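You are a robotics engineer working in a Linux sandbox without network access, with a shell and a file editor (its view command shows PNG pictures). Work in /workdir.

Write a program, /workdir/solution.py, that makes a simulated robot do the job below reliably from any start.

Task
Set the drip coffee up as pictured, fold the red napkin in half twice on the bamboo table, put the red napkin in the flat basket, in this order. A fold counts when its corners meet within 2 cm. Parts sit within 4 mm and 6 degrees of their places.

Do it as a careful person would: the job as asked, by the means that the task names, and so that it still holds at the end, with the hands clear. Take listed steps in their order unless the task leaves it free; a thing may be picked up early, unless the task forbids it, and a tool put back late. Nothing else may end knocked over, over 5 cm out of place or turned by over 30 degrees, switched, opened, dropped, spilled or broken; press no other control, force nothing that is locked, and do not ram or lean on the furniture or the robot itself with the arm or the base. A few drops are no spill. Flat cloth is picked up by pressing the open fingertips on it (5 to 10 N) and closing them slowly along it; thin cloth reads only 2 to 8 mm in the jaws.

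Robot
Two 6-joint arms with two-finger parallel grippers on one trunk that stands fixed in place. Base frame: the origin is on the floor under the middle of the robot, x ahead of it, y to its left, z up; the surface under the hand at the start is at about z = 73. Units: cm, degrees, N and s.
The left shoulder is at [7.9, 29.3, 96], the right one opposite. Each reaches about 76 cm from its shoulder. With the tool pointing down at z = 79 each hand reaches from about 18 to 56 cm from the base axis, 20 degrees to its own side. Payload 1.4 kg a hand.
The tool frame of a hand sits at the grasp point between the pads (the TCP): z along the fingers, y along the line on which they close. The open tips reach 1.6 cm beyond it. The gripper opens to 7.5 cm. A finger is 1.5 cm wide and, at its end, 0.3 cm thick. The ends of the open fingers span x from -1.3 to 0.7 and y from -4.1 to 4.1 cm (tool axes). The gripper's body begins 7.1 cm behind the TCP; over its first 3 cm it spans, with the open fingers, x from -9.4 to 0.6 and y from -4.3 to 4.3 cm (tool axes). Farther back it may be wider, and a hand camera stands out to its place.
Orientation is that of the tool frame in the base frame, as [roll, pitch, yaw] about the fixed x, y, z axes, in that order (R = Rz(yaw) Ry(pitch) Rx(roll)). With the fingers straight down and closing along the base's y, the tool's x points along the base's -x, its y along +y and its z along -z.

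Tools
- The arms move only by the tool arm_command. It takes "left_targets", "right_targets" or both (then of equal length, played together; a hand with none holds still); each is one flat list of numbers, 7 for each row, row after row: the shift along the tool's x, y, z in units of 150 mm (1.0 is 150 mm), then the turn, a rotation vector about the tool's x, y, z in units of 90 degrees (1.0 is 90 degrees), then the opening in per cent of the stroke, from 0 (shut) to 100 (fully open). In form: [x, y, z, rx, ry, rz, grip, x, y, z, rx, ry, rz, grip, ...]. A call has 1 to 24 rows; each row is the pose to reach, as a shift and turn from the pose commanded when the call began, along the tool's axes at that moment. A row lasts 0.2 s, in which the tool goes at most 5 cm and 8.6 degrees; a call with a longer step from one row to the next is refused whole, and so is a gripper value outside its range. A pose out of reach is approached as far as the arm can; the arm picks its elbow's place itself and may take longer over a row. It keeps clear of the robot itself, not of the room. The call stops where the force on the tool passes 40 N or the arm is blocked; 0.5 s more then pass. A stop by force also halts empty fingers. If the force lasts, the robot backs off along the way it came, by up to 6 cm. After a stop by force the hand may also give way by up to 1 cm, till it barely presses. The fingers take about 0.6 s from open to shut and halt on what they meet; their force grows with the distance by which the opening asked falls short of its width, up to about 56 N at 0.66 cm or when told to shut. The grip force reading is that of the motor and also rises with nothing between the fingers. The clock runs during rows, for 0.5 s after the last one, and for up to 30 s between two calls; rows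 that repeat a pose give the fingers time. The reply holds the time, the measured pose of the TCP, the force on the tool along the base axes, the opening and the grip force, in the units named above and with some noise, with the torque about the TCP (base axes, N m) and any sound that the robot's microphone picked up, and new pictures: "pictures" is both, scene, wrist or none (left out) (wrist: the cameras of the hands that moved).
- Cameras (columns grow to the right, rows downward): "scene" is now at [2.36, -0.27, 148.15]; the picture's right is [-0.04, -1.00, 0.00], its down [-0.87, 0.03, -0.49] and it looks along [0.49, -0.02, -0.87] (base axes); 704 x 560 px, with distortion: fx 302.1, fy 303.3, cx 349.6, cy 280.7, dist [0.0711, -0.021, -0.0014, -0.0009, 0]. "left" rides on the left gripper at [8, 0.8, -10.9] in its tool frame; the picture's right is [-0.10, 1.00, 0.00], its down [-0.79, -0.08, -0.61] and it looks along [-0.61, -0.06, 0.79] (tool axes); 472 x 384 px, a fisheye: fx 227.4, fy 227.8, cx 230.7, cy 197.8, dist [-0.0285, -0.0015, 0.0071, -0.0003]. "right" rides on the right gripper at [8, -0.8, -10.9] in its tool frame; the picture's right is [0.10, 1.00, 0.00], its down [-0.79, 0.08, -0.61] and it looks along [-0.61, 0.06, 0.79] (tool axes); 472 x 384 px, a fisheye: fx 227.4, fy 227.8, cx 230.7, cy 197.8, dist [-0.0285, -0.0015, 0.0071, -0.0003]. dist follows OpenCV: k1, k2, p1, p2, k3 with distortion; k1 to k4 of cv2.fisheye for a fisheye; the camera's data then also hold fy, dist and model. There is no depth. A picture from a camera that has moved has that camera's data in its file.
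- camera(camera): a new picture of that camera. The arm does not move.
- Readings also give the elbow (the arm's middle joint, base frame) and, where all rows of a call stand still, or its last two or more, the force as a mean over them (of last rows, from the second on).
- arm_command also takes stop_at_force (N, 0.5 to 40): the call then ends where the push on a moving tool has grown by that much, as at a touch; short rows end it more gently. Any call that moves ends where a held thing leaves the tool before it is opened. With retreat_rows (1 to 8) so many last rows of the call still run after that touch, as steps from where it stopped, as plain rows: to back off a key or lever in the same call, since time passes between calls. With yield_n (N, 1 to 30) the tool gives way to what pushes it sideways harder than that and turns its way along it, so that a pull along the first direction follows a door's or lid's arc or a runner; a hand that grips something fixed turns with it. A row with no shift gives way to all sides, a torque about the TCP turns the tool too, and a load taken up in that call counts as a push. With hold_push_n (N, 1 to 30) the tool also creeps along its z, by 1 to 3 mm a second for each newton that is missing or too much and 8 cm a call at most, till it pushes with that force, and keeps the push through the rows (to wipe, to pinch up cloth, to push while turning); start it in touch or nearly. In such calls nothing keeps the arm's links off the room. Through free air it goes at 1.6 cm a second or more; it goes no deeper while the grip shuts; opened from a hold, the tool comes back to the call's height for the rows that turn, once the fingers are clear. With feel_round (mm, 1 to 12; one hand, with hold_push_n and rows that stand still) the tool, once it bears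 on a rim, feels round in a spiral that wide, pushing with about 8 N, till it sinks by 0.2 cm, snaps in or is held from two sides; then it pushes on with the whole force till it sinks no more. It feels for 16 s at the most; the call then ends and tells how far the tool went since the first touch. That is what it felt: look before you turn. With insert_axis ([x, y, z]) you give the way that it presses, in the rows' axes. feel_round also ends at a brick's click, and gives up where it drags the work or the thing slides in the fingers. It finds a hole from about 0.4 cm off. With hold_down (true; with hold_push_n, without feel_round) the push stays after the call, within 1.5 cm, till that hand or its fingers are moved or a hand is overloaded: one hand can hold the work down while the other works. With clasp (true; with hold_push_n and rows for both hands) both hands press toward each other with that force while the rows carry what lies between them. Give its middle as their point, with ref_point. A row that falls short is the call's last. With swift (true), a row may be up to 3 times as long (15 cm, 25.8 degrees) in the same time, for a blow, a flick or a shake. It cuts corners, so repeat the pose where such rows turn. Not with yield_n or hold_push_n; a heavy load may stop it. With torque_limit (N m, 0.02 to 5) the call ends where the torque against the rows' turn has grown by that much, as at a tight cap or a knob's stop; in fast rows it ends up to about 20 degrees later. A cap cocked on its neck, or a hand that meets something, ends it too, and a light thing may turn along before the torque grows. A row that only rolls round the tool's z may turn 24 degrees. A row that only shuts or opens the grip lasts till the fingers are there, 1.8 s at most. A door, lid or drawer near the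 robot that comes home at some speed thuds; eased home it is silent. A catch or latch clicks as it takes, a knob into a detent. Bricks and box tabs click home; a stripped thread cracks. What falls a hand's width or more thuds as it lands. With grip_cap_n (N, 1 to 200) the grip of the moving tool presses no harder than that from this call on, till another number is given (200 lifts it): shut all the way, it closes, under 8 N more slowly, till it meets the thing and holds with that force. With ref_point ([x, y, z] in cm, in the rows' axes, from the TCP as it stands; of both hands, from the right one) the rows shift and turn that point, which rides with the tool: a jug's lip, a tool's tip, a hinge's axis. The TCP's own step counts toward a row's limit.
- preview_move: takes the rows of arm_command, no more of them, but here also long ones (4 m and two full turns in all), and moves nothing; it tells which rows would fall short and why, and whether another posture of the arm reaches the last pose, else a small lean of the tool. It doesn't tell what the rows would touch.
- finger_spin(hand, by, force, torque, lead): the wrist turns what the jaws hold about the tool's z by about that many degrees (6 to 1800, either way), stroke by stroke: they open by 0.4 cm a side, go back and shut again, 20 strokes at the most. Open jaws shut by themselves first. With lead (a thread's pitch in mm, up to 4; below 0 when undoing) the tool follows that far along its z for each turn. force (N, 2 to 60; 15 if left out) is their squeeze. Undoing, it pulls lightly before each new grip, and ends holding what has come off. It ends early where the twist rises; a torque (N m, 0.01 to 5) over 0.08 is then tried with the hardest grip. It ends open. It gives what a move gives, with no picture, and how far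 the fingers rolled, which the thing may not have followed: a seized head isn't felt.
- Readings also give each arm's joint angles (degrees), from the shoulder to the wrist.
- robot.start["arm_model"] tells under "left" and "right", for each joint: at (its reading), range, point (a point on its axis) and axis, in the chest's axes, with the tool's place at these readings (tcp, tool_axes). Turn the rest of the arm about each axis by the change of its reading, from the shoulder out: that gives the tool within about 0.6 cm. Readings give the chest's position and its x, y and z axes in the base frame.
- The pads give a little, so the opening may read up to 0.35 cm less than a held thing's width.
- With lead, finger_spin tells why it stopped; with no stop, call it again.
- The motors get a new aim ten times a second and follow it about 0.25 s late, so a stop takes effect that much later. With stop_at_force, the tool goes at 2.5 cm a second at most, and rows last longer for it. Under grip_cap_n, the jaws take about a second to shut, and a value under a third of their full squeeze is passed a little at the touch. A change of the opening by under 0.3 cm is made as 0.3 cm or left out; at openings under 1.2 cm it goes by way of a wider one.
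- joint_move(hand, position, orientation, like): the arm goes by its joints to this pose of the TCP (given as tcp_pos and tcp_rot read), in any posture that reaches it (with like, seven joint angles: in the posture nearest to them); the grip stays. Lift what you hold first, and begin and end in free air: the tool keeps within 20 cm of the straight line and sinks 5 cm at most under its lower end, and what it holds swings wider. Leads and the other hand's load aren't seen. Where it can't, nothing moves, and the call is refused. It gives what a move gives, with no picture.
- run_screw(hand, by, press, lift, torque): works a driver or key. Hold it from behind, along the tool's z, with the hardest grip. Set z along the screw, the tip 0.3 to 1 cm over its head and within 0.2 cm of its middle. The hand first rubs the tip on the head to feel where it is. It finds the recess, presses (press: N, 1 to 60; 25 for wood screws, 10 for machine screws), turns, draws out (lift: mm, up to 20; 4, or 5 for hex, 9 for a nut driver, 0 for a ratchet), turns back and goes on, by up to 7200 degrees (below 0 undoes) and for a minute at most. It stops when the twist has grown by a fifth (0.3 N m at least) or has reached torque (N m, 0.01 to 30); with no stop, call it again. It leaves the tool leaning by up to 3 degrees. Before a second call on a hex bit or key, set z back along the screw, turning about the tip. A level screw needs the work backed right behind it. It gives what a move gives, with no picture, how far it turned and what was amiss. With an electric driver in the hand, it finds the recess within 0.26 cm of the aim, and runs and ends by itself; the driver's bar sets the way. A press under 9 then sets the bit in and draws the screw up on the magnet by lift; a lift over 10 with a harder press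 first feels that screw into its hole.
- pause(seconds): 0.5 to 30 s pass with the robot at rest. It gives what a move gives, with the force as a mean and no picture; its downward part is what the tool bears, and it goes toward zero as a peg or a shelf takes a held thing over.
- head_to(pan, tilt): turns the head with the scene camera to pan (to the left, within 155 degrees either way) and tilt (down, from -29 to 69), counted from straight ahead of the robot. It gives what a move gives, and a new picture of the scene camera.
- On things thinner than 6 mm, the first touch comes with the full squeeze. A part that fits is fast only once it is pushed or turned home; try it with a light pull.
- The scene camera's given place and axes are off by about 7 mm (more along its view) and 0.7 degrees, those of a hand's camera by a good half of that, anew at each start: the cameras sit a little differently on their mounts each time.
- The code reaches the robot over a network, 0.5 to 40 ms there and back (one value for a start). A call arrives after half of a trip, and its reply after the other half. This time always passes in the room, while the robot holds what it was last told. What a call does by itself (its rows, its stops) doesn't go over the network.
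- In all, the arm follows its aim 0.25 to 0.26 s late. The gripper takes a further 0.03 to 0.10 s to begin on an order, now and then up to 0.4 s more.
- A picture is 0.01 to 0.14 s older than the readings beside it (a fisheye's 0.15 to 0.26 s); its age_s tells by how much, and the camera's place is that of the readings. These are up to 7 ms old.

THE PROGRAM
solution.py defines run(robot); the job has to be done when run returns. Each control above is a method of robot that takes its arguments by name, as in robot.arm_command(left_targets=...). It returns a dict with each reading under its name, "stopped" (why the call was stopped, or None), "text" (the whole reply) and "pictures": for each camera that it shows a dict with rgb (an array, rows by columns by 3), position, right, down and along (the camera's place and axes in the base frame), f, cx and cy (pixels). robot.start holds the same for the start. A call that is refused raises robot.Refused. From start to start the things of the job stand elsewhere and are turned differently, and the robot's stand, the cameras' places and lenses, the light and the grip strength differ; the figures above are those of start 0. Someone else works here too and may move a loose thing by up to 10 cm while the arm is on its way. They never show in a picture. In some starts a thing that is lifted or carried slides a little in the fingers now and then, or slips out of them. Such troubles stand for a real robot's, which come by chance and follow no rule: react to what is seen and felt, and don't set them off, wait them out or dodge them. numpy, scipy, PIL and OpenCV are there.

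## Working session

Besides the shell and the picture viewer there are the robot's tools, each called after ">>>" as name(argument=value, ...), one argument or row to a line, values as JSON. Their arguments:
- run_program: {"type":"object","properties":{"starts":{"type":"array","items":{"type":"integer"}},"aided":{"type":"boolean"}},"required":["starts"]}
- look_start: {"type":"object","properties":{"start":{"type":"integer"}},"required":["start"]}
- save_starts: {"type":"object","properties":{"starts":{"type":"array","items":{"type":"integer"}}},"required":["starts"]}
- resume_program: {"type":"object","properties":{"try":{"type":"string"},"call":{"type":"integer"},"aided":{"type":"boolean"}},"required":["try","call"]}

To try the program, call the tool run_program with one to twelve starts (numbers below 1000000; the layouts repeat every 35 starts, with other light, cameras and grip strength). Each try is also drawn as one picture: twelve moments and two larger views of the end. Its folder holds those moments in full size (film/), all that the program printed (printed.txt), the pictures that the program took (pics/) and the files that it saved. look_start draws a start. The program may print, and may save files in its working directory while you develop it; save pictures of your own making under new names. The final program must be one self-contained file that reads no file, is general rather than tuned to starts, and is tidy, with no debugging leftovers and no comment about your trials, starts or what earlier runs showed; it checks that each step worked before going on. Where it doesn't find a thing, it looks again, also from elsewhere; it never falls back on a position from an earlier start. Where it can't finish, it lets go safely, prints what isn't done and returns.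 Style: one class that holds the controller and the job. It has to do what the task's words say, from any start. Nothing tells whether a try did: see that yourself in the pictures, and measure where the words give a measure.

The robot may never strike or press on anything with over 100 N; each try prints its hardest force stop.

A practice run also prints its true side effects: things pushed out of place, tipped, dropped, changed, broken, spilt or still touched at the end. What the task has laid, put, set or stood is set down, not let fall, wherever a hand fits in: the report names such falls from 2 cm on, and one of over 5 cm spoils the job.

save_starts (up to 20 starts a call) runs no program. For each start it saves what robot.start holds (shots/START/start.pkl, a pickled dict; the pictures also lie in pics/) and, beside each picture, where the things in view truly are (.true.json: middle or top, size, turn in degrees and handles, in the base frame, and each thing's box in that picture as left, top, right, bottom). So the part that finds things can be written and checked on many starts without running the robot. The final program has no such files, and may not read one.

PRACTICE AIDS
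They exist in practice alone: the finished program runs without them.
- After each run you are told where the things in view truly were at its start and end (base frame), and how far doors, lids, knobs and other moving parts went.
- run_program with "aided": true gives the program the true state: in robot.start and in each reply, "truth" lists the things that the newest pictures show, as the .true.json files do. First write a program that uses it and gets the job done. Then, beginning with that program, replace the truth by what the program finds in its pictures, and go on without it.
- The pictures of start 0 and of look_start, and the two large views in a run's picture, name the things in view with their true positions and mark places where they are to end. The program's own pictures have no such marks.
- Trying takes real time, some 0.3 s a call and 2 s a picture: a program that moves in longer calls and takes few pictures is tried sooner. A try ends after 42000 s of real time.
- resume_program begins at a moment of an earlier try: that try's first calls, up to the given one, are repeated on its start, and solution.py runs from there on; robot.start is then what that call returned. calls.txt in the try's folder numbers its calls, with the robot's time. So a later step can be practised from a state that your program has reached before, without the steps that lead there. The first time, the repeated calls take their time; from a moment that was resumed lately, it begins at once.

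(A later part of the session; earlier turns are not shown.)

```bash
cd /workdir && cat build.sh && wc -l src/*.py && cat src/60_coffee.py && cat src/80_run.py
```

```text
#!/bin/bash
cd /workdir; cat src/[0-9]*.py > tmp/core.py
cp tmp/core.py solution.py; for f in "$@"; do cat tmp/$f.py >> solution.py; done
python3 -c "import ast;ast.parse(open('/workdir/solution.py').read())"
  158 src/10_geom.py
   77 src/20_shapes.py
  232 src/30_vision.py
   88 src/35_search.py
  154 src/40_plan.py
   85 src/45_cloth.py
  336 src/50_class.py
  116 src/60_coffee.py
  264 src/70_napkin.py
   35 src/80_run.py
 1545 total

    # ------------------------------------------------------------ the coffee

    def off_seat(self, name):
        """A part's distance from its place, level and in height, and its tilt."""
        miss = invert(seat(name, self.poses())) @ self.pose(name)
        return norm(miss[:2, 3]), miss[2, 3], np.degrees(np.arccos(min(miss[2, 2], 1)))

    def between_pads(self, hand, name, x):
        held = invert(self.tool(hand, x)) @ self.pose(name, x)
        return np.array([carry(held, [0, 0, GRIPS[name][1] + 1])[1] / 0.06, held[1, 2] / np.radians(0.7)])

    def holds(self, hand, name):
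        return abs(self.reading[hand + '_finger_gap'] - GRIPS[name][0]) < 0.7

    def withdraw(self, hand, rise, **options):
        """Draws a hand back from a thing: upward, and along the fingers where they lean."""
        start = self.tool(hand)
        back = -start[:3, 2] * [1, 1, 0]
        self.go(hand, shift(*(back * rise * 0.7)) @ shift(z=rise) @ start, speed=1.5, **options)

    def take(self, name, hand, yaw, lean):
        """Grips a part and lifts it a little."""
        def grip(rise=0.0):
            return shift(z=rise) @ grip_pose(name, self.pose(name)[:3, 3], yaw, lean)

        self.park('left' if hand == 'right' else 'right')
        above = HEIGHTS[name] - GRIPS[name][1] + 3
        planned = self.pose(name)[:3, 3]
        self.travel(hand, grip(above), gap=opening(name), look=True)
        if name in self.missed or norm(self.pose(name)[:3, 3] - planned) > 1.5:
            raise RuntimeError(f'the {name} has been moved')
        self.go(hand, grip(above), grip(0.3), speed=1.5, look=True)
        for _ in range(5):
            if name not in self.missed and (abs(grip() - self.tool(hand))[:3, 3] < [0.2, 0.2, 0.3]).all():
                break
            self.nudge(hand, grip(), look=True)
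        if name in self.missed or norm((grip() - self.tool(hand))[:3, 3]) > 0.7:
            raise RuntimeError(f'the {name} is not between the fingers')
        self.fingers(hand, GRIPS[name][0] + 0.5, 2, grip_cap_n=GRIP_FORCE)
        self.fingers(hand, 0, 1, grip_cap_n=GRIP_FORCE)
        if not self.holds(hand, name):
            raise RuntimeError(f'the fingers missed the {name}')
        self.forget(name, 1, [0.15, 0.15, 0.03, 1.5, 1.5, 0])
        self.learn(lambda x: self.between_pads(hand, name, x), hand, name)
        self.hand_over(name, hand)
        self.go(hand, shift(z=2) @ self.tool(hand), speed=1.0, look=True)

    def holding_at(self, hand, foot, yaw):
        """The hand's pose that has the held part upright at foot."""
        back = invert(self.load(hand)[1])
        return shift(*foot) @ turn(2, yaw + 90 - heading(back[:2, 1])) @ back

    def let_go(self, name, hand, rest):
        """Opens the fingers on a part that should come to rest at the given pose, and looks at it."""
        self.fingers(hand, GRIPS[name][0] + 0.5, 3)
        self.put(name, rest, [0.12, 0.12, 0.1, 1.5, 1.5, 0])
        self.fingers(hand, min(GRIPS[name][0] + 1.3, STROKE), 2, look=True)
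        self.withdraw(hand, HEIGHTS[name] - GRIPS[name][1] + 2, look=True)

    def set_down(self, name, hand, yaw):
        """Brings the held part over its place, lowers it in and lets go."""
        depth = STACKING[name][2]

        def over(rise):
            return self.holding_at(hand, seat(name, self.poses())[:3, 3] + [0, 0, rise], yaw)

        def step(rise, wiggle=0.0):
            for support in supports(name):
                self.loosen(support, 0.02 + wiggle / 5, 0.15)
            self.nudge(hand, over(rise), wiggle, look=True)
            return self.off_seat(name)[:2]

        self.travel(hand, over(depth + 2), supports(name), speed=2.0, look=True)
        if 'server' in self.missed:
            self.survey()
            self.travel(hand, over(depth + 2), supports(name), speed=2.0, look=True)
        level, height, _ = self.off_seat(name)
        for attempt in range(4):
            for _ in range(7):
                if level < 0.1 and height < depth + 1.0:
                    break
                level, height = step(max(depth + 0.6, height - 0.7))
            stalls = 0
            while height > (0.5 if name == 'press' else 0.15) and stalls < (1 if height < 0.3 else 4):
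                before = height
                level, height = step(max(height - 0.9, -0.2), 0.17 * max(stalls - 1 + attempt, 0) * (stalls > 0))
                stalls += height > before - 0.12
            if height < max(0.35, depth / 4):
                break
            level, height = step(depth + 1.2)
        else:
            raise RuntimeError(f'the {name} does not go into its place')
        self.let_go(name, hand, seat(name, self.poses()))

    def put_back(self, hand):
        """Stands a held part on a free spot of the table."""
        name = self.load(hand)[0]
        yaw, foot = heading(-self.tool(hand)[:2, 0]), self.origin
        self.travel(hand, self.holding_at(hand, foot + [0, 0, 1.5], yaw), speed=2.0, look=True)
        for _ in range(5):
            if self.pose(name)[2, 3] > foot[2] + 0.15:
                self.nudge(hand, self.holding_at(hand, foot, yaw), look=True)
        self.let_go(name, hand, shift(*self.pose(name)[:2, 3], foot[2]))

    def place(self, name):
        merit, hand, lean, yaw_up, yaw_down = plan_part(name, self.poses())
        if merit < 0:
            raise RuntimeError(f'there is no room to handle the {name}')
        self.origin = self.pose(name)[:3, 3]
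        self.take(name, hand, yaw_up, lean)
        self.set_down(name, hand, yaw_down)
        level, height, tilt = self.off_seat(name)
        if level > 0.3 or abs(height) > 0.35 or tilt > 4 or name in self.missed:
            raise RuntimeError(f'the {name} does not sit in its place')
        self.placed.append(name)

    def recover(self):
        """Lets go safely, takes the hands away and looks at everything again."""
        for hand in SIDE:
            if self.load(hand):
                self.put_back(hand)
            elif self.gap[hand] == 0:
                self.fingers(hand, min(self.reading[hand + '_finger_gap'] + 1.5, STROKE))
        self.survey()

    def attempt(self, step, *arguments):
        """Does a step of the job, trying again after troubles."""
        for tries in range(6):
            try:
                if tries:
                    self.recover()
                return step(*arguments)
            except RuntimeError as trouble:
                print(trouble)
                last = trouble
        raise last

    def run(self):
        for hand in SIDE:
            self.see_fingers(hand, self.robot.start['pictures'][hand])
        self.attempt(self.survey)
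        self.fixtures['card'] = shift(*self.pose('server')[:3, 3]) @ CARD
        for name in STACKING:
            self.attempt(self.place, name)
        for hand in SIDE:
            self.park(hand)


def run(robot):
    Job(robot).run()
```

```bash
cd /workdir && cat src/70_napkin.py && cat tmp/x2.py && cat tmp/vars.py
```

```text
    # ------------------------------------------------------------ the napkin

    def find_napkin(self):
        """Finds the napkin's corners and the table's edge in the last picture of the scene."""
        picture, eye = self.pictures['scene'], self.eye('scene')
        spots = cloth_spots(picture, eye)
        if len(spots) * PITCH ** 2 < 100:
            raise RuntimeError('not found: napkin')
        self.corners, frame = cloth_corners(spots)
        self.edge = table_edge(picture, eye, frame[1, 3])
        return spots

    def find_open_napkin(self):
        spots = self.find_napkin()
        for quarter in range(4):
            yaw = heading(self.corners[2:].sum(0) - self.corners[:2].sum(0)) + 90 * quarter
            self.put('napkin', shift(*spots[:, :2].mean(0), TABLE) @ turn(2, yaw), [0.5, 0.5, 0.02, 0.1, 0.1, 2])
            if self.see('scene', 'napkin'):
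                self.corners = np.roll(carry(self.pose('napkin'), CORNERS), quarter, 0)
                return
        del self.anchor['napkin']

    def spot_corner(self, hand, frame, side, within):
        """The shift that puts a frame on a corner in a hand's last picture, or None. The cloth lies toward x and side."""
        picture, eye = self.pictures[hand], self.eye(hand)
        spots = carry(invert(frame), cloth_spots(picture, eye))[:, :2] * [1, side]
        spots = spots[(abs(spots - 1.5) < within + 2).all(1)]
        if len(spots) < 40:
            return None
        corner = spots[np.argmin(spots.sum(1))]
        for axis in (0, 1):
            along = spots[abs(spots[:, 1 - axis] - corner[1 - axis] - 1.3) < 0.7]
            corner[axis] = np.quantile(along[:, axis], 0.02) if len(along) else corner[axis]
        found = frame @ shift(corner[0], side * corner[1])
        around = carry(invert(eye) @ found, [0.7 * turn(2, angle)[:3, 0] for angle in range(0, 360, 45)])
        if abs(corner).max() < within and sample(picture['clear'], project(picture, around)).min() > 0.9:
            return (found - frame)[:3, 3]
        return None

    def track(self, frames, doubts, side):
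        """Corrects the hands' frames on two corners; a corner not yet seen moves with the other."""
        steps = {hand: self.spot_corner(hand, frames[hand], side * SIDE[hand], doubt) for hand, doubt in doubts.items()}
        for (hand, step), other in zip(steps.items(), reversed(steps.values())):
            if step is not None:
                frames[hand], doubts[hand] = shift(*step) @ frames[hand], max(doubts[hand] / 2, 1.5)
            elif other is not None and doubts[hand] > 3:
                frames[hand] = shift(*other) @ frames[hand]

    def lead(self, *aims, level=(), **options):
        """Moves the hands' fingertips through spots, each hand tilted as its reach and the other hand ask."""
        ways = {hand: [] for hand in aims[0]}
        for aim in aims:
            tools, tilts, _ = ease(aim, self.poses(), self.tilts, level, self.tools())
            self.tilts.update(tilts)
            for hand, way in ways.items():
                way.append(self.reading_for(hand, tools[hand]))
        if not self.glide(ways, **options):
            raise RuntimeError('the arms did not get to where they were sent')
        return tools

    def press(self, ways, gap):
        """Presses open fingers on the table and rolls each hand until both bear, the one toward its way the more."""
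        rolls, steps = dict.fromkeys(ways, 0.0), dict.fromkeys(ways, 1.2)
        for tries in range(V['levels']):
            rows = {}
            for hand, roll in rolls.items():
                tips = shift(*carry(self.aim[hand], TIPS)) @ turn(2, heading(ways[hand]))
                rows[hand] = [(tips @ turn(1, roll) @ invert(tips) @ self.aim[hand], gap)] * (5 if tries else 10)
            self.play(rows, hold_push_n=V['force'])
            for hand, before in rolls.items():
                miss = V['share'] - self.lever(hand, ways[hand]) / (gap / 2)
                steps[hand] *= 0.6 if miss * before < 0 else 1
                rolls[hand] = np.sign(miss) * steps[hand] * (abs(miss) > 0.5)
            self.levelled(ways, gap, rolls)
            if not any(rolls.values()):
                break

    def lever(self, hand, way):
        """How far toward way from the middle of the fingertips the table bears on them."""
        push = np.array(self.reading[hand + '_force'])
        moment = 100 * np.array(self.reading[hand + '_moment']) - np.cross(self.tool(hand)[:3, :3] @ TIPS, push)
        return moment @ np.cross(way, [0, 0, 1]) / max(push[2], 3)

    def levelled(self, *args):
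        pass

    def pinch(self, frames, doubts, facings, gap, deep, layers, upright=10):
        """Gathers cloth between the fingers and lifts it a little. Returns where the inner fingers hold it.

        Each hand has a frame with x into the cloth, and a spot deep in that frame.
        """
        def aim(hand):
            return carry(frames[hand], [deep[hand][0] - gap / 2, deep[hand][1], 0]), heading(frames[hand][:2, 0]) + 90 * facings[hand]

        def over(hand, z):
            (spot, yaw), (swing, lean, _) = aim(hand), self.tilts[hand]
            back = z * np.tan(np.radians(lean)) + 0.012 * lean
            return tips_pose(spot + carry(turn(2, yaw + swing), [-back, 0, z]), yaw + swing, lean, -(1 + 0.8 * layers) * facings[hand])

        height = 0.5 * layers - 0.3
        self.tilts.update(ease({hand: aim(hand) for hand in frames}, self.poses(), None, frames, self.tools(), gap, upright)[1])
        for hand in frames:
            self.travel(hand, over(hand, 9), gap=gap, look=True)
        for z in (height + 4, height + 1):
            self.track(frames, doubts, 1)
            self.glide({hand: [self.reading_for(hand, over(hand, z))] for hand in frames}, speed=2.0, look=True)
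        self.anchor.pop('napkin', None)
        self.track(frames, doubts, 1)
        for hand, _ in itertools.product(frames, range(2)):
            if norm((over(hand, height + 0.7) - self.tool(hand))[:2, 3]) > 0.2:
                self.nudge(hand, over(hand, height + 0.7))
        held = {hand: deep[hand] + (carry(self.tool(hand), TIPS) - carry(over(hand, height + 0.7), TIPS)) @ frame[:3, :2]
                for hand, frame in frames.items()}
        self.press({hand: frame[:3, 0] for hand, frame in frames.items()}, gap)
        self.pressed(frames, held, deep)
        for _ in range(4):
            gaps = {hand: self.reading[hand + '_finger_gap'] for hand in frames}
            shares = [*np.linspace(0, 1, int(max(gaps.values()) / 0.35) + 2)[1:], 1, 1]
            if self.play({hand: [(shift(*frames[hand][:3, 0] * gaps[hand] * share * V['follow']) @ self.aim[hand], gaps[hand] * (1 - share))
                                 for share in shares] for hand in frames},
                         look=True, hold_push_n=V['force']):
                break
        self.rise(frames, 3)
        if min(self.reading[hand + '_finger_gap'] for hand in frames) < 0.07:
            raise RuntimeError('the fingers did not catch the napkin')
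        return held

    def pressed(self, *args):
        self.play({hand: [(self.aim[hand], self.gap[hand])] for hand in args[0]}, look=True, hold_push_n=V['force'])

    def near_corners(self):
        """A frame in the middle of the near side with x along the napkin, and like frames on that side's ends."""
        yaw = heading(self.corners[2:].sum(0) - self.corners[:2].sum(0))
        return flat_frame(self.corners[:2].mean(0), yaw), {hand: flat_frame(corner, yaw) for hand, corner in zip(SIDE, self.corners)}

    def align(self, tools):
        for (hand, goal), _ in itertools.product(tools.items(), range(2)):
            if abs(goal - self.tool(hand))[:3, 3].max() > 0.25:
                self.nudge(hand, goal)

    def open_toward(self, hands, way, opening):
        """Opens the fingers that lie toward a way, while the others stay."""
        self.play({hand: [(shift(*way * gap / 2) @ self.aim[hand], gap) for gap in [*np.linspace(0, opening, 5)[1:], opening]]
                   for hand in hands}, look=True)

    def stroke(self, hands, way, opening):
        """Presses shut fingers on the cloth and opens them: one stays, and the other strokes along way."""
        self.play({hand: [(self.aim[hand], 0)] * 10 for hand in hands}, look=True, hold_push_n=V['force2'])
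        gaps = [*np.arange(0.4, opening, 0.4), opening, opening]
        self.play({hand: [(shift(*way * gap / 2) @ self.aim[hand], gap) for gap in gaps] for hand in hands},
                  look=True, hold_push_n=V['force2'])
        self.rise(hands, 4, opening)

    def rise(self, hands, height, gap=0):
        self.glide({hand: [shift(z=height) @ self.aim[hand]] for hand in hands}, gap=gap, speed=1.5, look=True)
        for hand in hands:
            self.settle(hand)

    def smooth(self, hand, corner, facing):
        """Strokes a curled hem flat toward a corner, a frame with x into the cloth."""
        spot, yaw = carry(corner, [V['behind'], SIDE[hand] * -V['inset4'], 0]), heading(corner[:2, 0]) - 90 * facing
        opening = V['behind'] + V['past']
        swing, lean, _ = ease({hand: (spot - corner[:3, 0] * opening / 2, yaw)}, self.poses(), None, [hand], self.tools(), opening, V['lean4'])[1][hand]
        self.tilts[hand] = np.array([swing, lean, 0])
        poses = [tips_pose(spot + carry(turn(2, yaw + swing), [-z * np.tan(np.radians(lean)), 0, z]), yaw + swing, lean, -V['roll4'] * facing)
                 for z in (6, 2.2)]
        self.go(hand, poses[0], gap=0, speed=2.0)
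        self.go(hand, poses[1], speed=1.5, look=True)
        self.align({hand: poses[1]})
        self.stroke([hand], -corner[:3, 0], opening)

    def first_fold(self):
        """Lifts the napkin by its near corners, lays its lower half down and the upper half back on it."""
        def aims(frame, x, z):
            return line_aims(frame, x, z, width, facings)

        def over(x, z):
            return {hand: (carry(frame, [V['hold1'] + x, held[hand][1] + V['bias1'][hand == 'right'], z]), heading(site[:2, 0]) + 90) for hand, frame in ends.items()}

        self.survey()
        self.find_open_napkin()
        self.tilts = {}
        facings, site = {'left': 1, 'right': 1}, strip_site(self.poses(), self.edge)
        start, frames = self.near_corners()
        held = self.pinch(frames, dict.fromkeys(SIDE, 4), facings, V['gap1'],
                          {hand: (V['deep1'], SIDE[hand] * inset) for hand, inset in zip(SIDE, V['inset1'])}, 1)
        width, hang = norm(self.corners[0] - self.corners[1]) + held['left'][1] - held['right'][1], SQUARE - V['hold1']
        self.lead(aims(start, 4, 6), aims(start, 7, 17), aims(start, 9, hang + 2), speed=2.0, look=True)
        self.lead(*(aims(blend(start @ shift(9), site @ shift(-2), share), 0, hang + 2) for share in (0.25, 0.5, 0.75, 1)), speed=2.0, look=True)
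        self.lead(aims(site, 3.5, hang - 3), aims(site, 10, hang - 10), aims(site, 17, hang - 17), speed=1.5, look=True)
        ends = {hand: site @ shift(y=-SIDE[hand] * SQUARE / 2) for hand in SIDE}
        doubts = dict.fromkeys(SIDE, 6)
        for x, z in ((8, 8.5), (2, 5), (0, V['low1'])):
            self.track(ends, doubts, 1)
            tools = self.lead(over(x, z), level=SIDE if z < 5 else (), speed=1.5, look=True)
        self.align(tools)
        self.open_toward(SIDE, -site[:3, 0] * V['fore1'] + [0, 0, V['lift1']], V['open1'])
        if V['comb1']:
            self.lead(over(-1, 5), level=SIDE)
            self.glide({hand: [self.aim[hand]] for hand in SIDE}, gap=0, rest=2)
            self.lead(over(V['comb1'], 1.6), level=SIDE, speed=1.5, look=True)
            self.stroke(SIDE, -site[:3, 0], V['comb1'] + 3.3)
        self.retire(over(-1.5, 8))

    def second_fold(self):
        """Lifts the strip's near end over to its far end, and smooths the pinched hem down."""
        def over(x, z, hands=SIDE):
            return {hand: (carry(ends[hand], [held[hand][0] - x, -held[hand][1] + SIDE[hand] * V['out2'][hand == 'right'], z]),
                           heading(start[:2, 0]) + 90 * facings[hand]) for hand in hands}

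        self.survey()
        self.find_napkin()
        facings, held = {'left': -1, 'right': 1}, {}
        start, frames = self.near_corners()
        for hand, inset in zip(SIDE, V['inset2']):
            held |= self.pinch({hand: frames[hand]}, {hand: 5}, facings, V['gap2'], {hand: (V['deep2'], SIDE[hand] * inset)}, 2, V['up2'])
            if hand == 'left':
                spot = np.append(carry(self.tool(hand), TIPS)[:2], TABLE + V['wait2'])
                self.go(hand, tips_pose(spot, heading(start[:2, 0]) - 90, V['lean2']), speed=2.0)
        back = max(self.corners[2:, 0].mean() - max(V['far'], self.edge + 18), 0)
        ends = {hand: flat_frame(corner - back * start[:3, 0], heading(start[:2, 0]) + 180) for hand, corner in zip(SIDE, self.corners[:1:-1])}
        self.lead(over(-20.5, 6), over(-17.5, 10), over(-11, 11), speed=1.5, look=True)
        doubts = dict.fromkeys(SIDE, 7)
        for x, z in ((-6, 8), (-2.5, 4.5), (V['over2'], V['low2'] + 1)):
            self.track(ends, doubts, -1)
            self.lead(over(x, z), speed=1.5, look=True)
        for hand in ('right', 'left'):
            self.align(self.lead(over(V['over2'], V['low2'], [hand]), speed=1.5, look=True))
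            self.open_toward([hand], start[:3, 0] * V['fore2'], V['open2'])
            if hand == 'right':
                self.retire(over(0, 7, [hand]))
        self.lead(over(0, 6, ['left']), speed=2.0, look=True)
        for hand in V['smooth']:
            if hand == 'right':
                self.lead(over(-2, 8, [hand]))
            self.smooth(hand, ends[hand], facings[hand])
            self.retire(over(0, 7, [hand]))

    def retire(self, aims):
        """Takes hands up off the cloth, and then toward their own sides."""
        self.lead(aims, speed=2.0, look=True)
        self.lead({hand: (spot + [0.3 * (35 - spot[0]), -13 * SIDE[hand], 8], 0.6 * yaw) for hand, (spot, yaw) in aims.items()})

    def stow(self):
        """Draws the folded napkin by its first fold over the table and the rim into the basket."""
        def aim(frame, z):
            return {'right': (carry(frame, [0, 0, z]), heading(frame[:2, 0]) - 90)}

        self.survey()
        self.find_napkin()
        basket = self.pose('basket')
        basket = flat_frame(basket[:3, 3], (heading(basket[:2, 0]) + 45) % 90 + 45)
        start = side_frame(*self.corners[1:3]) @ shift(y=V['off3'])
        held = self.pinch({'right': start}, {}, {'right': -1}, V['gap3'], {'right': (V['deep3'], 0)}, 4)['right'][0]
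        start, end = start @ shift(held), basket @ shift(held - 8.6, V['off3'])
        server = self.pose('server')[:3, 3]
        gate = flat_frame([min(end[0, 3], server[0] - 17), server[1] - 6], 90)
        self.lead(aim(flat_frame([gate[0, 3], start[1, 3] - 8], 85), V['z3']), aim(gate, V['z3']), speed=V['speed3'], look=True)
        self.lead(aim(shift(0.25 * (end - gate)[0, 3]) @ end @ shift(V['z3'] * 0.7), V['z3'] + 1), speed=V['speed3'], look=True)
        self.lead(aim(end @ shift(1), 5), speed=1.5, look=True)
        self.lead(aim(end, 1.8), level=['right'], speed=1.0, look=True)
        self.open_toward(['right'], -end[:3, 0] * 0.6, 3.0)
        self.lead(aim(end, 9), speed=1.5, look=True)

import os
K=os.getcwd().split('start')[-1]
V=dict(levels=5,force=8,force2=6,share=.2,follow=.4,theta=12,margin=3,gap1=5,deep1=3.5,hold1=2.6,inset1=(1.4,1.2),bias1=(0,-.3),low1=2.0,open1=3,fore1=.6,lift1=0,comb1=0,up2=13,wait2=1.3,lean2=38,out2=(-.3,.3),gap2=5,deep2=3.3,inset2=(1.2,1.0),far=47,over2=0,low2=1.4,open2=3,fore2=.3,smooth=('left','right'),behind=5.8,past=.6,inset4=.3,lean4=4,roll4=2.5,off3=0,z3=6,speed3=1.5,deep3=4.6,gap3=6.2,coffee=1,stop=3)
V.update(VARS.get(int(K.split('_')[0]),{}))
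def tc(s): return np.array(s.truth['red napkin']['own_corners'])
_obs=Dbg.observe
def obs(s,c,p):
    r=_obs(s,c,p)
    if 'red napkin' in s.truth and hasattr(s,'corners'):
        C=tc(s);s.P('    NAP',s.nobs-1,c[0],*(C-[0,0,73]),s.truth['red napkin'].get('lies_open'))
    return r
Dbg.observe=obs
def spot(s,hand,frame,side,within):
    f=Job.spot_corner(s,hand,frame,side,within);s.P('    hem',hand[0],within,'from',frame[:2,3],'by',f);return f
Dbg.spot_corner=spot
def pressed(s,frames,held,deep):
    Job.pressed(s,frames)
    for h,f in frames.items():
        t=invert(f)@s.tool(h);s.P('@ pressed',h[0],'obs',s.nobs-1,'miss',held[h]-deep[h],'z %.2f'%carry(t,TIPS)[2],'roll %.1f'%(np.degrees(t[2,1])*np.sign(t[0,1])),s.tilts[h])
Dbg.pressed=pressed
Dbg.levelled=lambda s,w,g,r:s.P('@ level',*['%s %.2f F%.0f>%.1f'%(h[0],s.lever(h,w[h])/g*2,s.reading[h+'_force'][2],r[h]) for h in r])
def exp(s):
    s.P(VARS.get(int(K.split('_')[0])))
    if s.reading['clock']<1:
        for hand in SIDE: s.see_fingers(hand, s.robot.start['pictures'][hand])
        s.attempt(s.survey);s.fixtures['card'] = shift(*s.pose('server')[:3, 3]) @ CARD
    if s.reading['clock']<100 and V['coffee']:
        for name in STACKING: s.attempt(s.place, name)
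        for hand in SIDE: s.park(hand)
        s.P('COFFEE DONE at call',s.n);pickle.dump(s.state(),open('coffee.pkl','wb'))
    for step in (s.first_fold,s.second_fold,s.stow)[:V['stop']]: step()
    s.survey()
Dbg.run=exp
VARS={560:dict(),561:dict(low1=.8),563:dict(comb1=1.5,z3=11),566:dict(z3=19),569:dict(low1=.8,z3=11),572:dict(comb1=1.5),579:dict(low1=1.2,z3=19),581:dict(low1=1.2,follow=.25),586:dict(low1=.8,comb1=1.5),594:dict(z3=11)}
```

```bash
cd /workdir && cat src/50_class.py
```

```text
# ---------------------------------------------------------------- the controller and the job

# The filter's blocks of six numbers, each with its mean and standard deviation at the start. A joint's
# error is an offset, a sag under its load, a lag behind its last motion, and a play that any move renews.
ARM_ERRORS = {'offset': ([0] * 6, [1.5, 1.5, 1.5, 2, 2, 3]),
              'sag': ([0, 0.03, 0.1, 0.8, 0.8, 0], [0, 0.12, 0.25, 0.7, 0.7, 0.2]),
              'lag': ([0.12, 0.03, 0.03, 0, 0.05, 0.05], [0.06, 0.05, 0.06, 0.06, 0.07, 0.05]),
              'play': ([0] * 6, [0.07, 0.08, 0.1, 0.2, 0.25, 0.15]),
              'mount': ([0] * 6, [0.25, 0.25, 0.45, 0.4, 0.4, 0.4])}
BLOCKS = {'scene': ([0] * 6, [0.7, 0.7, 1.0, 0.7, 0.7, 0.7]), 'glance': ([0] * 6, [0.08] * 6),
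          **{(hand, kind): prior for hand in SIDE for kind, prior in ARM_ERRORS.items()},
          **{name: ([0] * 6, [0] * 6) for name in (*RINGS, 'napkin')}}
SLOT = {key: slice(6 * i, 6 * i + 6) for i, key in enumerate(BLOCKS)}
# The share of a thing's edges that a picture has to show for it to count as seen.
SEEN = {'server': 0.6, 'phin': 0.5, 'lid': 0.55, 'tea': 0.5, 'press': 0.5, 'pot': 0.45, 'tumbler': 0.4,
        'basket': 0.45, 'napkin': 0.55}
# The score that a search's find has to reach.
FOUND = {'server': 0.5, 'phin': 0.35, 'lid': 0.45, 'tea': 0.18, 'press': 0.38, 'pot': 0.25, 'tumbler': 0.24, 'basket': 0.38}


class Job:
    """A step that can't be done raises RuntimeError; the job then lets go, looks again and tries anew."""

    def __init__(self, robot):
        self.robot, self.reading = robot, robot.start
        self.x = np.concatenate([mean for mean, _ in BLOCKS.values()]).astype(float)
        self.spread = np.diag(np.concatenate([sigma for _, sigma in BLOCKS.values()]) ** 2)
        self.anchor, self.holder, self.fixtures, self.missed = {}, {}, {'table': shift(z=TABLE)}, set()
        self.aim = {hand: self.read(hand) for hand in SIDE}
        self.gap = {hand: self.reading[hand + '_finger_gap'] for hand in SIDE}
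        self.q = {hand: joints(hand, self.read(hand)) for hand in SIDE}
        self.loads = {hand: joint_loads(hand, self.q[hand]) for hand in SIDE}
        self.sense = {hand: np.zeros(6) for hand in SIDE}
        self.mount = {hand: invert(self.read(hand)) @ camera_pose(robot.start['pictures'][hand]) for hand in SIDE}
        self.pictures, self.seen, self.placed, self.adrift = {}, set(), [], set()

    # ------------------------------------------------------------ the belief

    def read(self, hand):
        roll, pitch, yaw = self.reading[hand + '_tcp_rot']
        return shift(*self.reading[hand + '_tcp_pos']) @ turn(2, yaw) @ turn(1, pitch) @ turn(0, roll)

    def joint_errors(self, hand, x, loads):
        offset, sag, lag, play = (x[SLOT[hand, kind]] for kind in ('offset', 'sag', 'lag', 'play'))
        return offset + sag * loads - lag * self.sense[hand] + play

    def tool(self, hand, x=None):
        """Where the hand truly is."""
        x = self.x if x is None else x
        return links(hand, self.q[hand] + self.joint_errors(hand, x, self.loads[hand]))[-1]

    def tools(self):
        return {hand: self.tool(hand) for hand in SIDE}

    def reading_for(self, hand, pose):
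        """What the hand reads when it truly is at pose."""
        q = joints(hand, pose)
        return links(hand, q - self.joint_errors(hand, self.x, joint_loads(hand, q)))[-1]

    def eye(self, camera, x=None):
        x = self.x if x is None else x
        if camera == 'scene':
            return self.pictures['scene']['pose'] @ twist(x[SLOT['scene']] + x[SLOT['glance']])
        return self.tool(camera, x) @ self.mount[camera] @ twist(x[SLOT[camera, 'mount']])

    def pose(self, name, x=None):
        x = self.x if x is None else x
        local = self.anchor[name] @ twist(x[SLOT[name]])
        return self.tool(self.holder[name], x) @ local if self.holder.get(name) else local

    def poses(self):
        return {**self.fixtures, **{name: self.pose(name) for name in self.anchor}}

    def columns(self, *owners):
        """The filter's entries that belong to these things, hands or cameras."""
        owners += ('glance',) * ('scene' in owners) + tuple(self.holder.get(owner) for owner in owners)
        return [i for key, slot in SLOT.items() if (key if isinstance(key, str) else key[0]) in owners
                for i in range(slot.start, slot.stop)]

    def learn(self, miss, *owners):
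        """Updates the filter with the knowledge that miss(x) is a standard normal error."""
        prior = self.x
        for _ in range(3):
            value, slope = derive(miss, self.x, self.columns(*owners))
            gain = np.linalg.solve(slope @ self.spread @ slope.T + np.eye(len(value)), slope @ self.spread).T
            before, self.x = self.x, prior - gain @ (value - slope @ (self.x - prior))
            if abs(self.x - before).max() < 0.3:
                break
        rest = np.eye(len(prior)) - gain @ slope
        self.spread = rest @ self.spread @ rest.T + gain @ gain.T

    def forget(self, key, kept, sigma):
        """Keeps only a share of what is known of a block, and adds new doubt."""
        slot, kept = SLOT[key], np.broadcast_to(kept, 6)
        self.x[slot] *= kept
        self.spread[slot] *= kept[:, None]
        self.spread[:, slot] *= kept
        self.spread[slot, slot] += np.diag(np.square(sigma))

    def put(self, name, pose, sigma):
        self.anchor[name], self.holder[name] = pose, None
        self.forget(name, 0, sigma)

    def loosen(self, name, slide, angle):
        """Allows for a thing's having moved: over its support, or between the pads."""
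        if self.holder[name]:
            lever = invert(self.anchor[name]) @ shift(*PAD)
            slope = derive(lambda v: untwist(lever @ twist(v) @ invert(lever)), np.zeros(6), range(6))[1]
            slope *= [slide, 0.005, slide, angle / 10, angle, angle / 10]
            self.spread[SLOT[name], SLOT[name]] += slope @ slope.T
        elif self.pose(name)[2, 3] > TABLE + 0.6:
            self.forget(name, 1, [slide / 2, slide / 2, slide / 2, angle, angle, 0])
        else:
            self.forget(name, 1, [slide, slide, 0, 0, 0, angle])

    def hand_over(self, name, holder):
        """Lets a thing ride with a hand from now on, or with none."""
        def local(x):
            return (invert(self.tool(holder, x)) if holder else np.eye(4)) @ self.pose(name, x)

        anchor, change = local(self.x), np.eye(len(self.x))
        change[SLOT[name]] = derive(lambda x: untwist(invert(anchor) @ local(x)), self.x, self.columns(name, holder))[1]
        self.spread = change @ self.spread @ change.T
        self.x[SLOT[name]] = 0
        self.anchor[name], self.holder[name] = anchor, holder

    def note(self, reply):
        self.reading = reply
        for hand in SIDE:
            q = joints(hand, self.read(hand))
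            moved, self.q[hand] = q - self.q[hand], q
            if abs(moved).max() > 0.12:
                self.loads[hand] = joint_loads(hand, q)
                self.sense[hand] = np.clip(self.sense[hand] + moved / 0.2, -1, 1)
                kept = np.exp(-abs(moved) / 1.0 - 0.1)
                self.forget((hand, 'play'), kept, np.sqrt(1 - kept ** 2) * ARM_ERRORS['play'][1])
                self.forget((hand, 'offset'), 1, np.full(6, 0.015 * np.sqrt(abs(moved).max())))
                for name in (name for name, holder in self.holder.items() if holder == hand):
                    self.loosen(name, 0.02 + 0.003 * abs(moved).max(), 0.2 + 0.03 * abs(moved).max())

    # ------------------------------------------------------------ looking

    def develop(self, camera, picture):
        picture = self.pictures[camera] = dict(picture, planes=colour_planes(picture['rgb']))
        if camera == 'scene':
            picture.update(pose=camera_pose(picture), clear=np.ones(picture['planes'].shape[:2], np.float32))
            self.forget('glance', 0, BLOCKS['glance'][1])
        else:
            tool = invert(self.eye(camera)) @ self.tool(camera)
            picture['clear'] = hand_mask(picture, tool, self.reading[camera + '_finger_gap'])
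        picture['tint'] = table_tint(picture)
        return picture

    def register(self, picture, relative, edges_at, enough, *owners):
        """Fits edges whose pose in the camera's frame is relative(x), and learns from them if enough are found."""
        guess = relative(self.x)
        slope = derive(lambda x: untwist(invert(guess) @ relative(x)), self.x, self.columns(*owners))[1]
        pose, share, evidence = fit_edges(picture, guess, slope @ self.spread @ slope.T, edges_at)
        if share >= enough:
            self.learn(lambda x: evidence[0] @ untwist(invert(pose) @ relative(x)) - evidence[1], *owners)
        return share >= enough

    def see_fingers(self, hand, picture):
        """Learns from the fingers' outline how the camera sits on the hand."""
        picture = dict(picture, planes=colour_planes(picture['rgb']), clear=np.ones(picture['rgb'].shape[:2], 'f4'))
        edges = finger_edges(self.reading[hand + '_finger_gap'])
        return self.register(picture, lambda x: invert(self.mount[hand] @ twist(x[SLOT[hand, 'mount']])),
                             lambda _: edges, 0.6, hand)

    def see(self, camera, name):
        """Looks for a thing in a camera's last picture: True if seen, False if it isn't there, None if unsure."""
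        picture, eye, poses = self.pictures[camera], self.eye(camera), self.poses()

        def edges_at(pose):
            edges = unhidden_edges(name, {**poses, name: eye @ pose}, eye[:3, 3])
            if len(edges) == 0:
                return edges
            return edges[sample(picture['clear'], project(picture, carry(pose, edges[:, :3]))) > 0.9]

        def relative(x):
            return invert(self.eye(camera, x)) @ self.pose(name, x)

        guess = relative(self.x)
        shown, whole = len(edges_at(guess)), len(thing_edges(name, invert(guess)[:3, 3]))
        if shown < max(10, 0.3 * whole):
            return None
        if self.register(picture, relative, edges_at, SEEN[name], camera, name):
            return True
        if name in self.placed or self.sunk(name) or shown < 0.6 * whole and not self.holder[name]:
            return None
        spread = self.spread.copy()
        self.loosen(name, 0.8, 6)
        if self.register(picture, relative, edges_at, SEEN[name] + 0.1, camera, name):
            return True
        self.spread = spread
        return False

    def observe(self, camera, picture):
        """Updates the belief from a picture, and returns the things that it showed."""
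        self.develop(camera, picture)
        results = {name: self.see(camera, name) for name in SEEN if name in self.anchor}
        self.seen = {name for name, result in results.items() if result}
        self.missed = self.missed - self.seen | {name for name, result in results.items() if result is False}
        return self.seen

    def survey(self):
        """Parks the hands and finds with the scene camera what is not where it was thought to be."""
        for pan, tilt, aside in ((-6, 58, 0), (-14, 62, 5), (4, 54, 8)):
            for hand in sorted(SIDE, key=lambda hand: self.read(hand)[0, 3]):
                self.park(hand, aside)
            self.note(self.robot.head_to(pan=pan, tilt=tilt))
            seen = self.observe('scene', self.reading['pictures']['scene'])
            lost = [name for name in FOUND if name not in seen and name not in self.placed and not self.holder.get(name)]
            for name in list(lost):
                others = {other: self.pose(other) for other in self.anchor if other not in lost}
                for score, pose in find_on_table(self.pictures['scene'], self.eye('scene'), name):
                    middle = np.append(carry(pose, [0, 0, 0.6]), 1.0)
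                    if score > FOUND[name] and all(distance(middle, *other) > 0 for other in others.items()):
                        self.put(name, pose, [1, 1, 0.02, 0.1, 0.1, 3])
                        self.see('scene', name)
                        self.missed.discard(name)
                        lost.remove(name)
                        break
            if not lost:
                return
        raise RuntimeError('not found: ' + ', '.join(lost))

    # ------------------------------------------------------------ moving

    def play(self, rows, look=False, **options):
        """Sends rows of (commanded pose, opening in cm) for one or both hands; tells whether all of them ran."""
        count = len(next(iter(rows.values())))
        for first in range(0, count, 24):
            targets = {}
            for hand, line in rows.items():
                back = invert(self.aim[hand])
                targets[hand + '_targets'] = [
                    float(value) for pose, gap in line[first:first + 24]
                    for value in (*untwist(back @ pose) / np.repeat([15, 90], 3), np.clip(100 * gap / STROKE, 0, 100))]
            last = first + 24 >= count
            self.note(self.robot.arm_command(pictures='wrist' if look and last else 'none', **targets, **options))
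            cut = self.reading['stopped'] or 'out of reach' in self.reading['text']
            for hand, line in rows.items():
                self.aim[hand], self.gap[hand] = line[first:first + 24][-1]
                if cut or 'hold_push_n' in options:
                    self.aim[hand] = self.read(hand)
                    self.adrift.add(hand)
            for name, holder in self.holder.items():
                if holder and self.gap[holder] == 0 and not self.holds(holder, name):
                    self.hand_over(name, None)
                    self.put(name, shift(*self.pose(name)[:2, 3], TABLE), [2, 2, 0.02, 0.1, 0.1, 3])
                    self.missed.add(name)
                    raise RuntimeError(f'the {name} slipped out of the fingers')
            if cut:
                return False
        for hand in rows if look else []:
            self.observe(hand, self.reading['pictures'][hand])
        return True

    def settle(self, hand):
        """Makes the commanded pose known again after a call that left it unknown. For free air only."""
        if hand in self.adrift:
            self.aim[hand] = self.read(hand)
            with contextlib.suppress(self.robot.Refused):
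                self.note(self.robot.joint_move(hand=hand, position=self.reading[hand + '_tcp_pos'],
                                                orientation=self.reading[hand + '_tcp_rot'],
                                                like=self.reading[hand + '_joint angles']))
                self.adrift.discard(hand)

    def glide(self, ways, gap=None, speed=3.0, look=False, rest=0, **options):
        """Moves hands together through commanded poses, easing into and out of each."""
        rows = {hand: [] for hand in ways}
        for leg in range(len(next(iter(ways.values())))):
            ends = {hand: ([self.aim[hand]] + way)[leg:leg + 2] for hand, way in ways.items()}
            if all(abs(a - b).max() < 1e-3 for a, b in ends.values()):
                continue
            cruise = max(steps_between(a, b, speed, 2.7 * speed) for a, b in ends.values())
            pace = np.minimum(1, (np.minimum(np.arange(cruise + 2), np.arange(cruise + 2)[::-1]) + 1) / 3)
            pace = pace if cruise > 1 else np.ones(1)
            for hand, (a, b) in ends.items():
                rows[hand] += [blend(a, b, share) for share in np.cumsum(pace) / pace.sum()]
        for hand, line in rows.items():
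            line += [ways[hand][-1]] * max(rest, 2 * look, len(line) == 0)
        return self.play({hand: [(pose, self.gap[hand] if gap is None else gap) for pose in line]
                          for hand, line in rows.items()}, look, **options)

    def go(self, hand, *poses, **options):
        """Moves a hand through true poses."""
        return self.glide({hand: [self.reading_for(hand, pose) for pose in poses]}, **options)

    def nudge(self, hand, pose, wiggle=0.0, **options):
        """Corrects a hand by what it lacks of a true pose nearby, so that friction is made up for.

        The command never lies more than a light push under the hand. A wiggle circles round it on the way.
        """
        wanted = self.reading_for(hand, pose)
        lead = untwist(invert(wanted) @ self.aim[hand] @ invert(self.tool(hand)) @ pose)
        lead *= np.repeat([min(1, 1.0 / (norm(lead[:3]) + 1e-9)), min(1, 1.0 / (norm(lead[3:]) + 1e-9))], 3)
        aim = wanted @ twist(lead)
        aim[2, 3] = max(aim[2, 3], self.read(hand)[2, 3] - 1.1)
        if wiggle:
            phases = np.linspace(0, np.pi, 22)
            way = [shift(*wiggle * np.sin(a) ** 0.5 * turn(2, np.degrees(6 * a))[:2, 0]) @ aim for a in phases[:-1]]
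            return self.play({hand: [(pose, self.gap[hand]) for pose in way + [aim] * 3]}, **options)
        return self.glide({hand: [aim]}, **{'speed': 0.7, **options})

    def load(self, hand):
        for name, holder in self.holder.items():
            if holder == hand:
                return name, invert(self.tool(hand)) @ self.pose(name)
        return None

    def travel(self, hand, goal, spared=(), **options):
        """Takes a hand to a true pose, over whatever stands between."""
        gap = max(self.reading[hand + '_finger_gap'], options.get('gap') or 0)
        way, _ = plan_route(hand, self.tools(), goal, gap, self.poses(), spared, self.load(hand))
        if hand in self.adrift or options.get('gap', STROKE) < gap - 0.1:
            self.go(hand, way.pop(0))
            self.settle(hand)
        if not self.go(hand, *way, **options):
            raise RuntimeError('the arm did not get to where it was sent')

    def park(self, hand, aside=0):
        """Takes a hand out of the scene camera's way; what it holds stays upright."""
        goal = tool_pose([22 - aside / 2, -(41 + aside) * SIDE[hand], 100], -20 * SIDE[hand])
        if self.load(hand):
            lean = np.degrees(np.arccos(-self.tool(hand)[2, 2]))
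            goal = tool_pose([28, -(50 + aside) * SIDE[hand], 93], -40 * SIDE[hand], lean)
        if norm((self.tool(hand) - goal)[:3, 3]) > 3.5:
            self.travel(hand, goal)

    def fingers(self, hand, gap, rows=3, **options):
        line = [(self.aim[hand], value) for value in np.linspace(self.reading[hand + '_finger_gap'], gap, rows + 1)[1:]]
        return self.play({hand: line + line[-1:] * 2}, **options)
```

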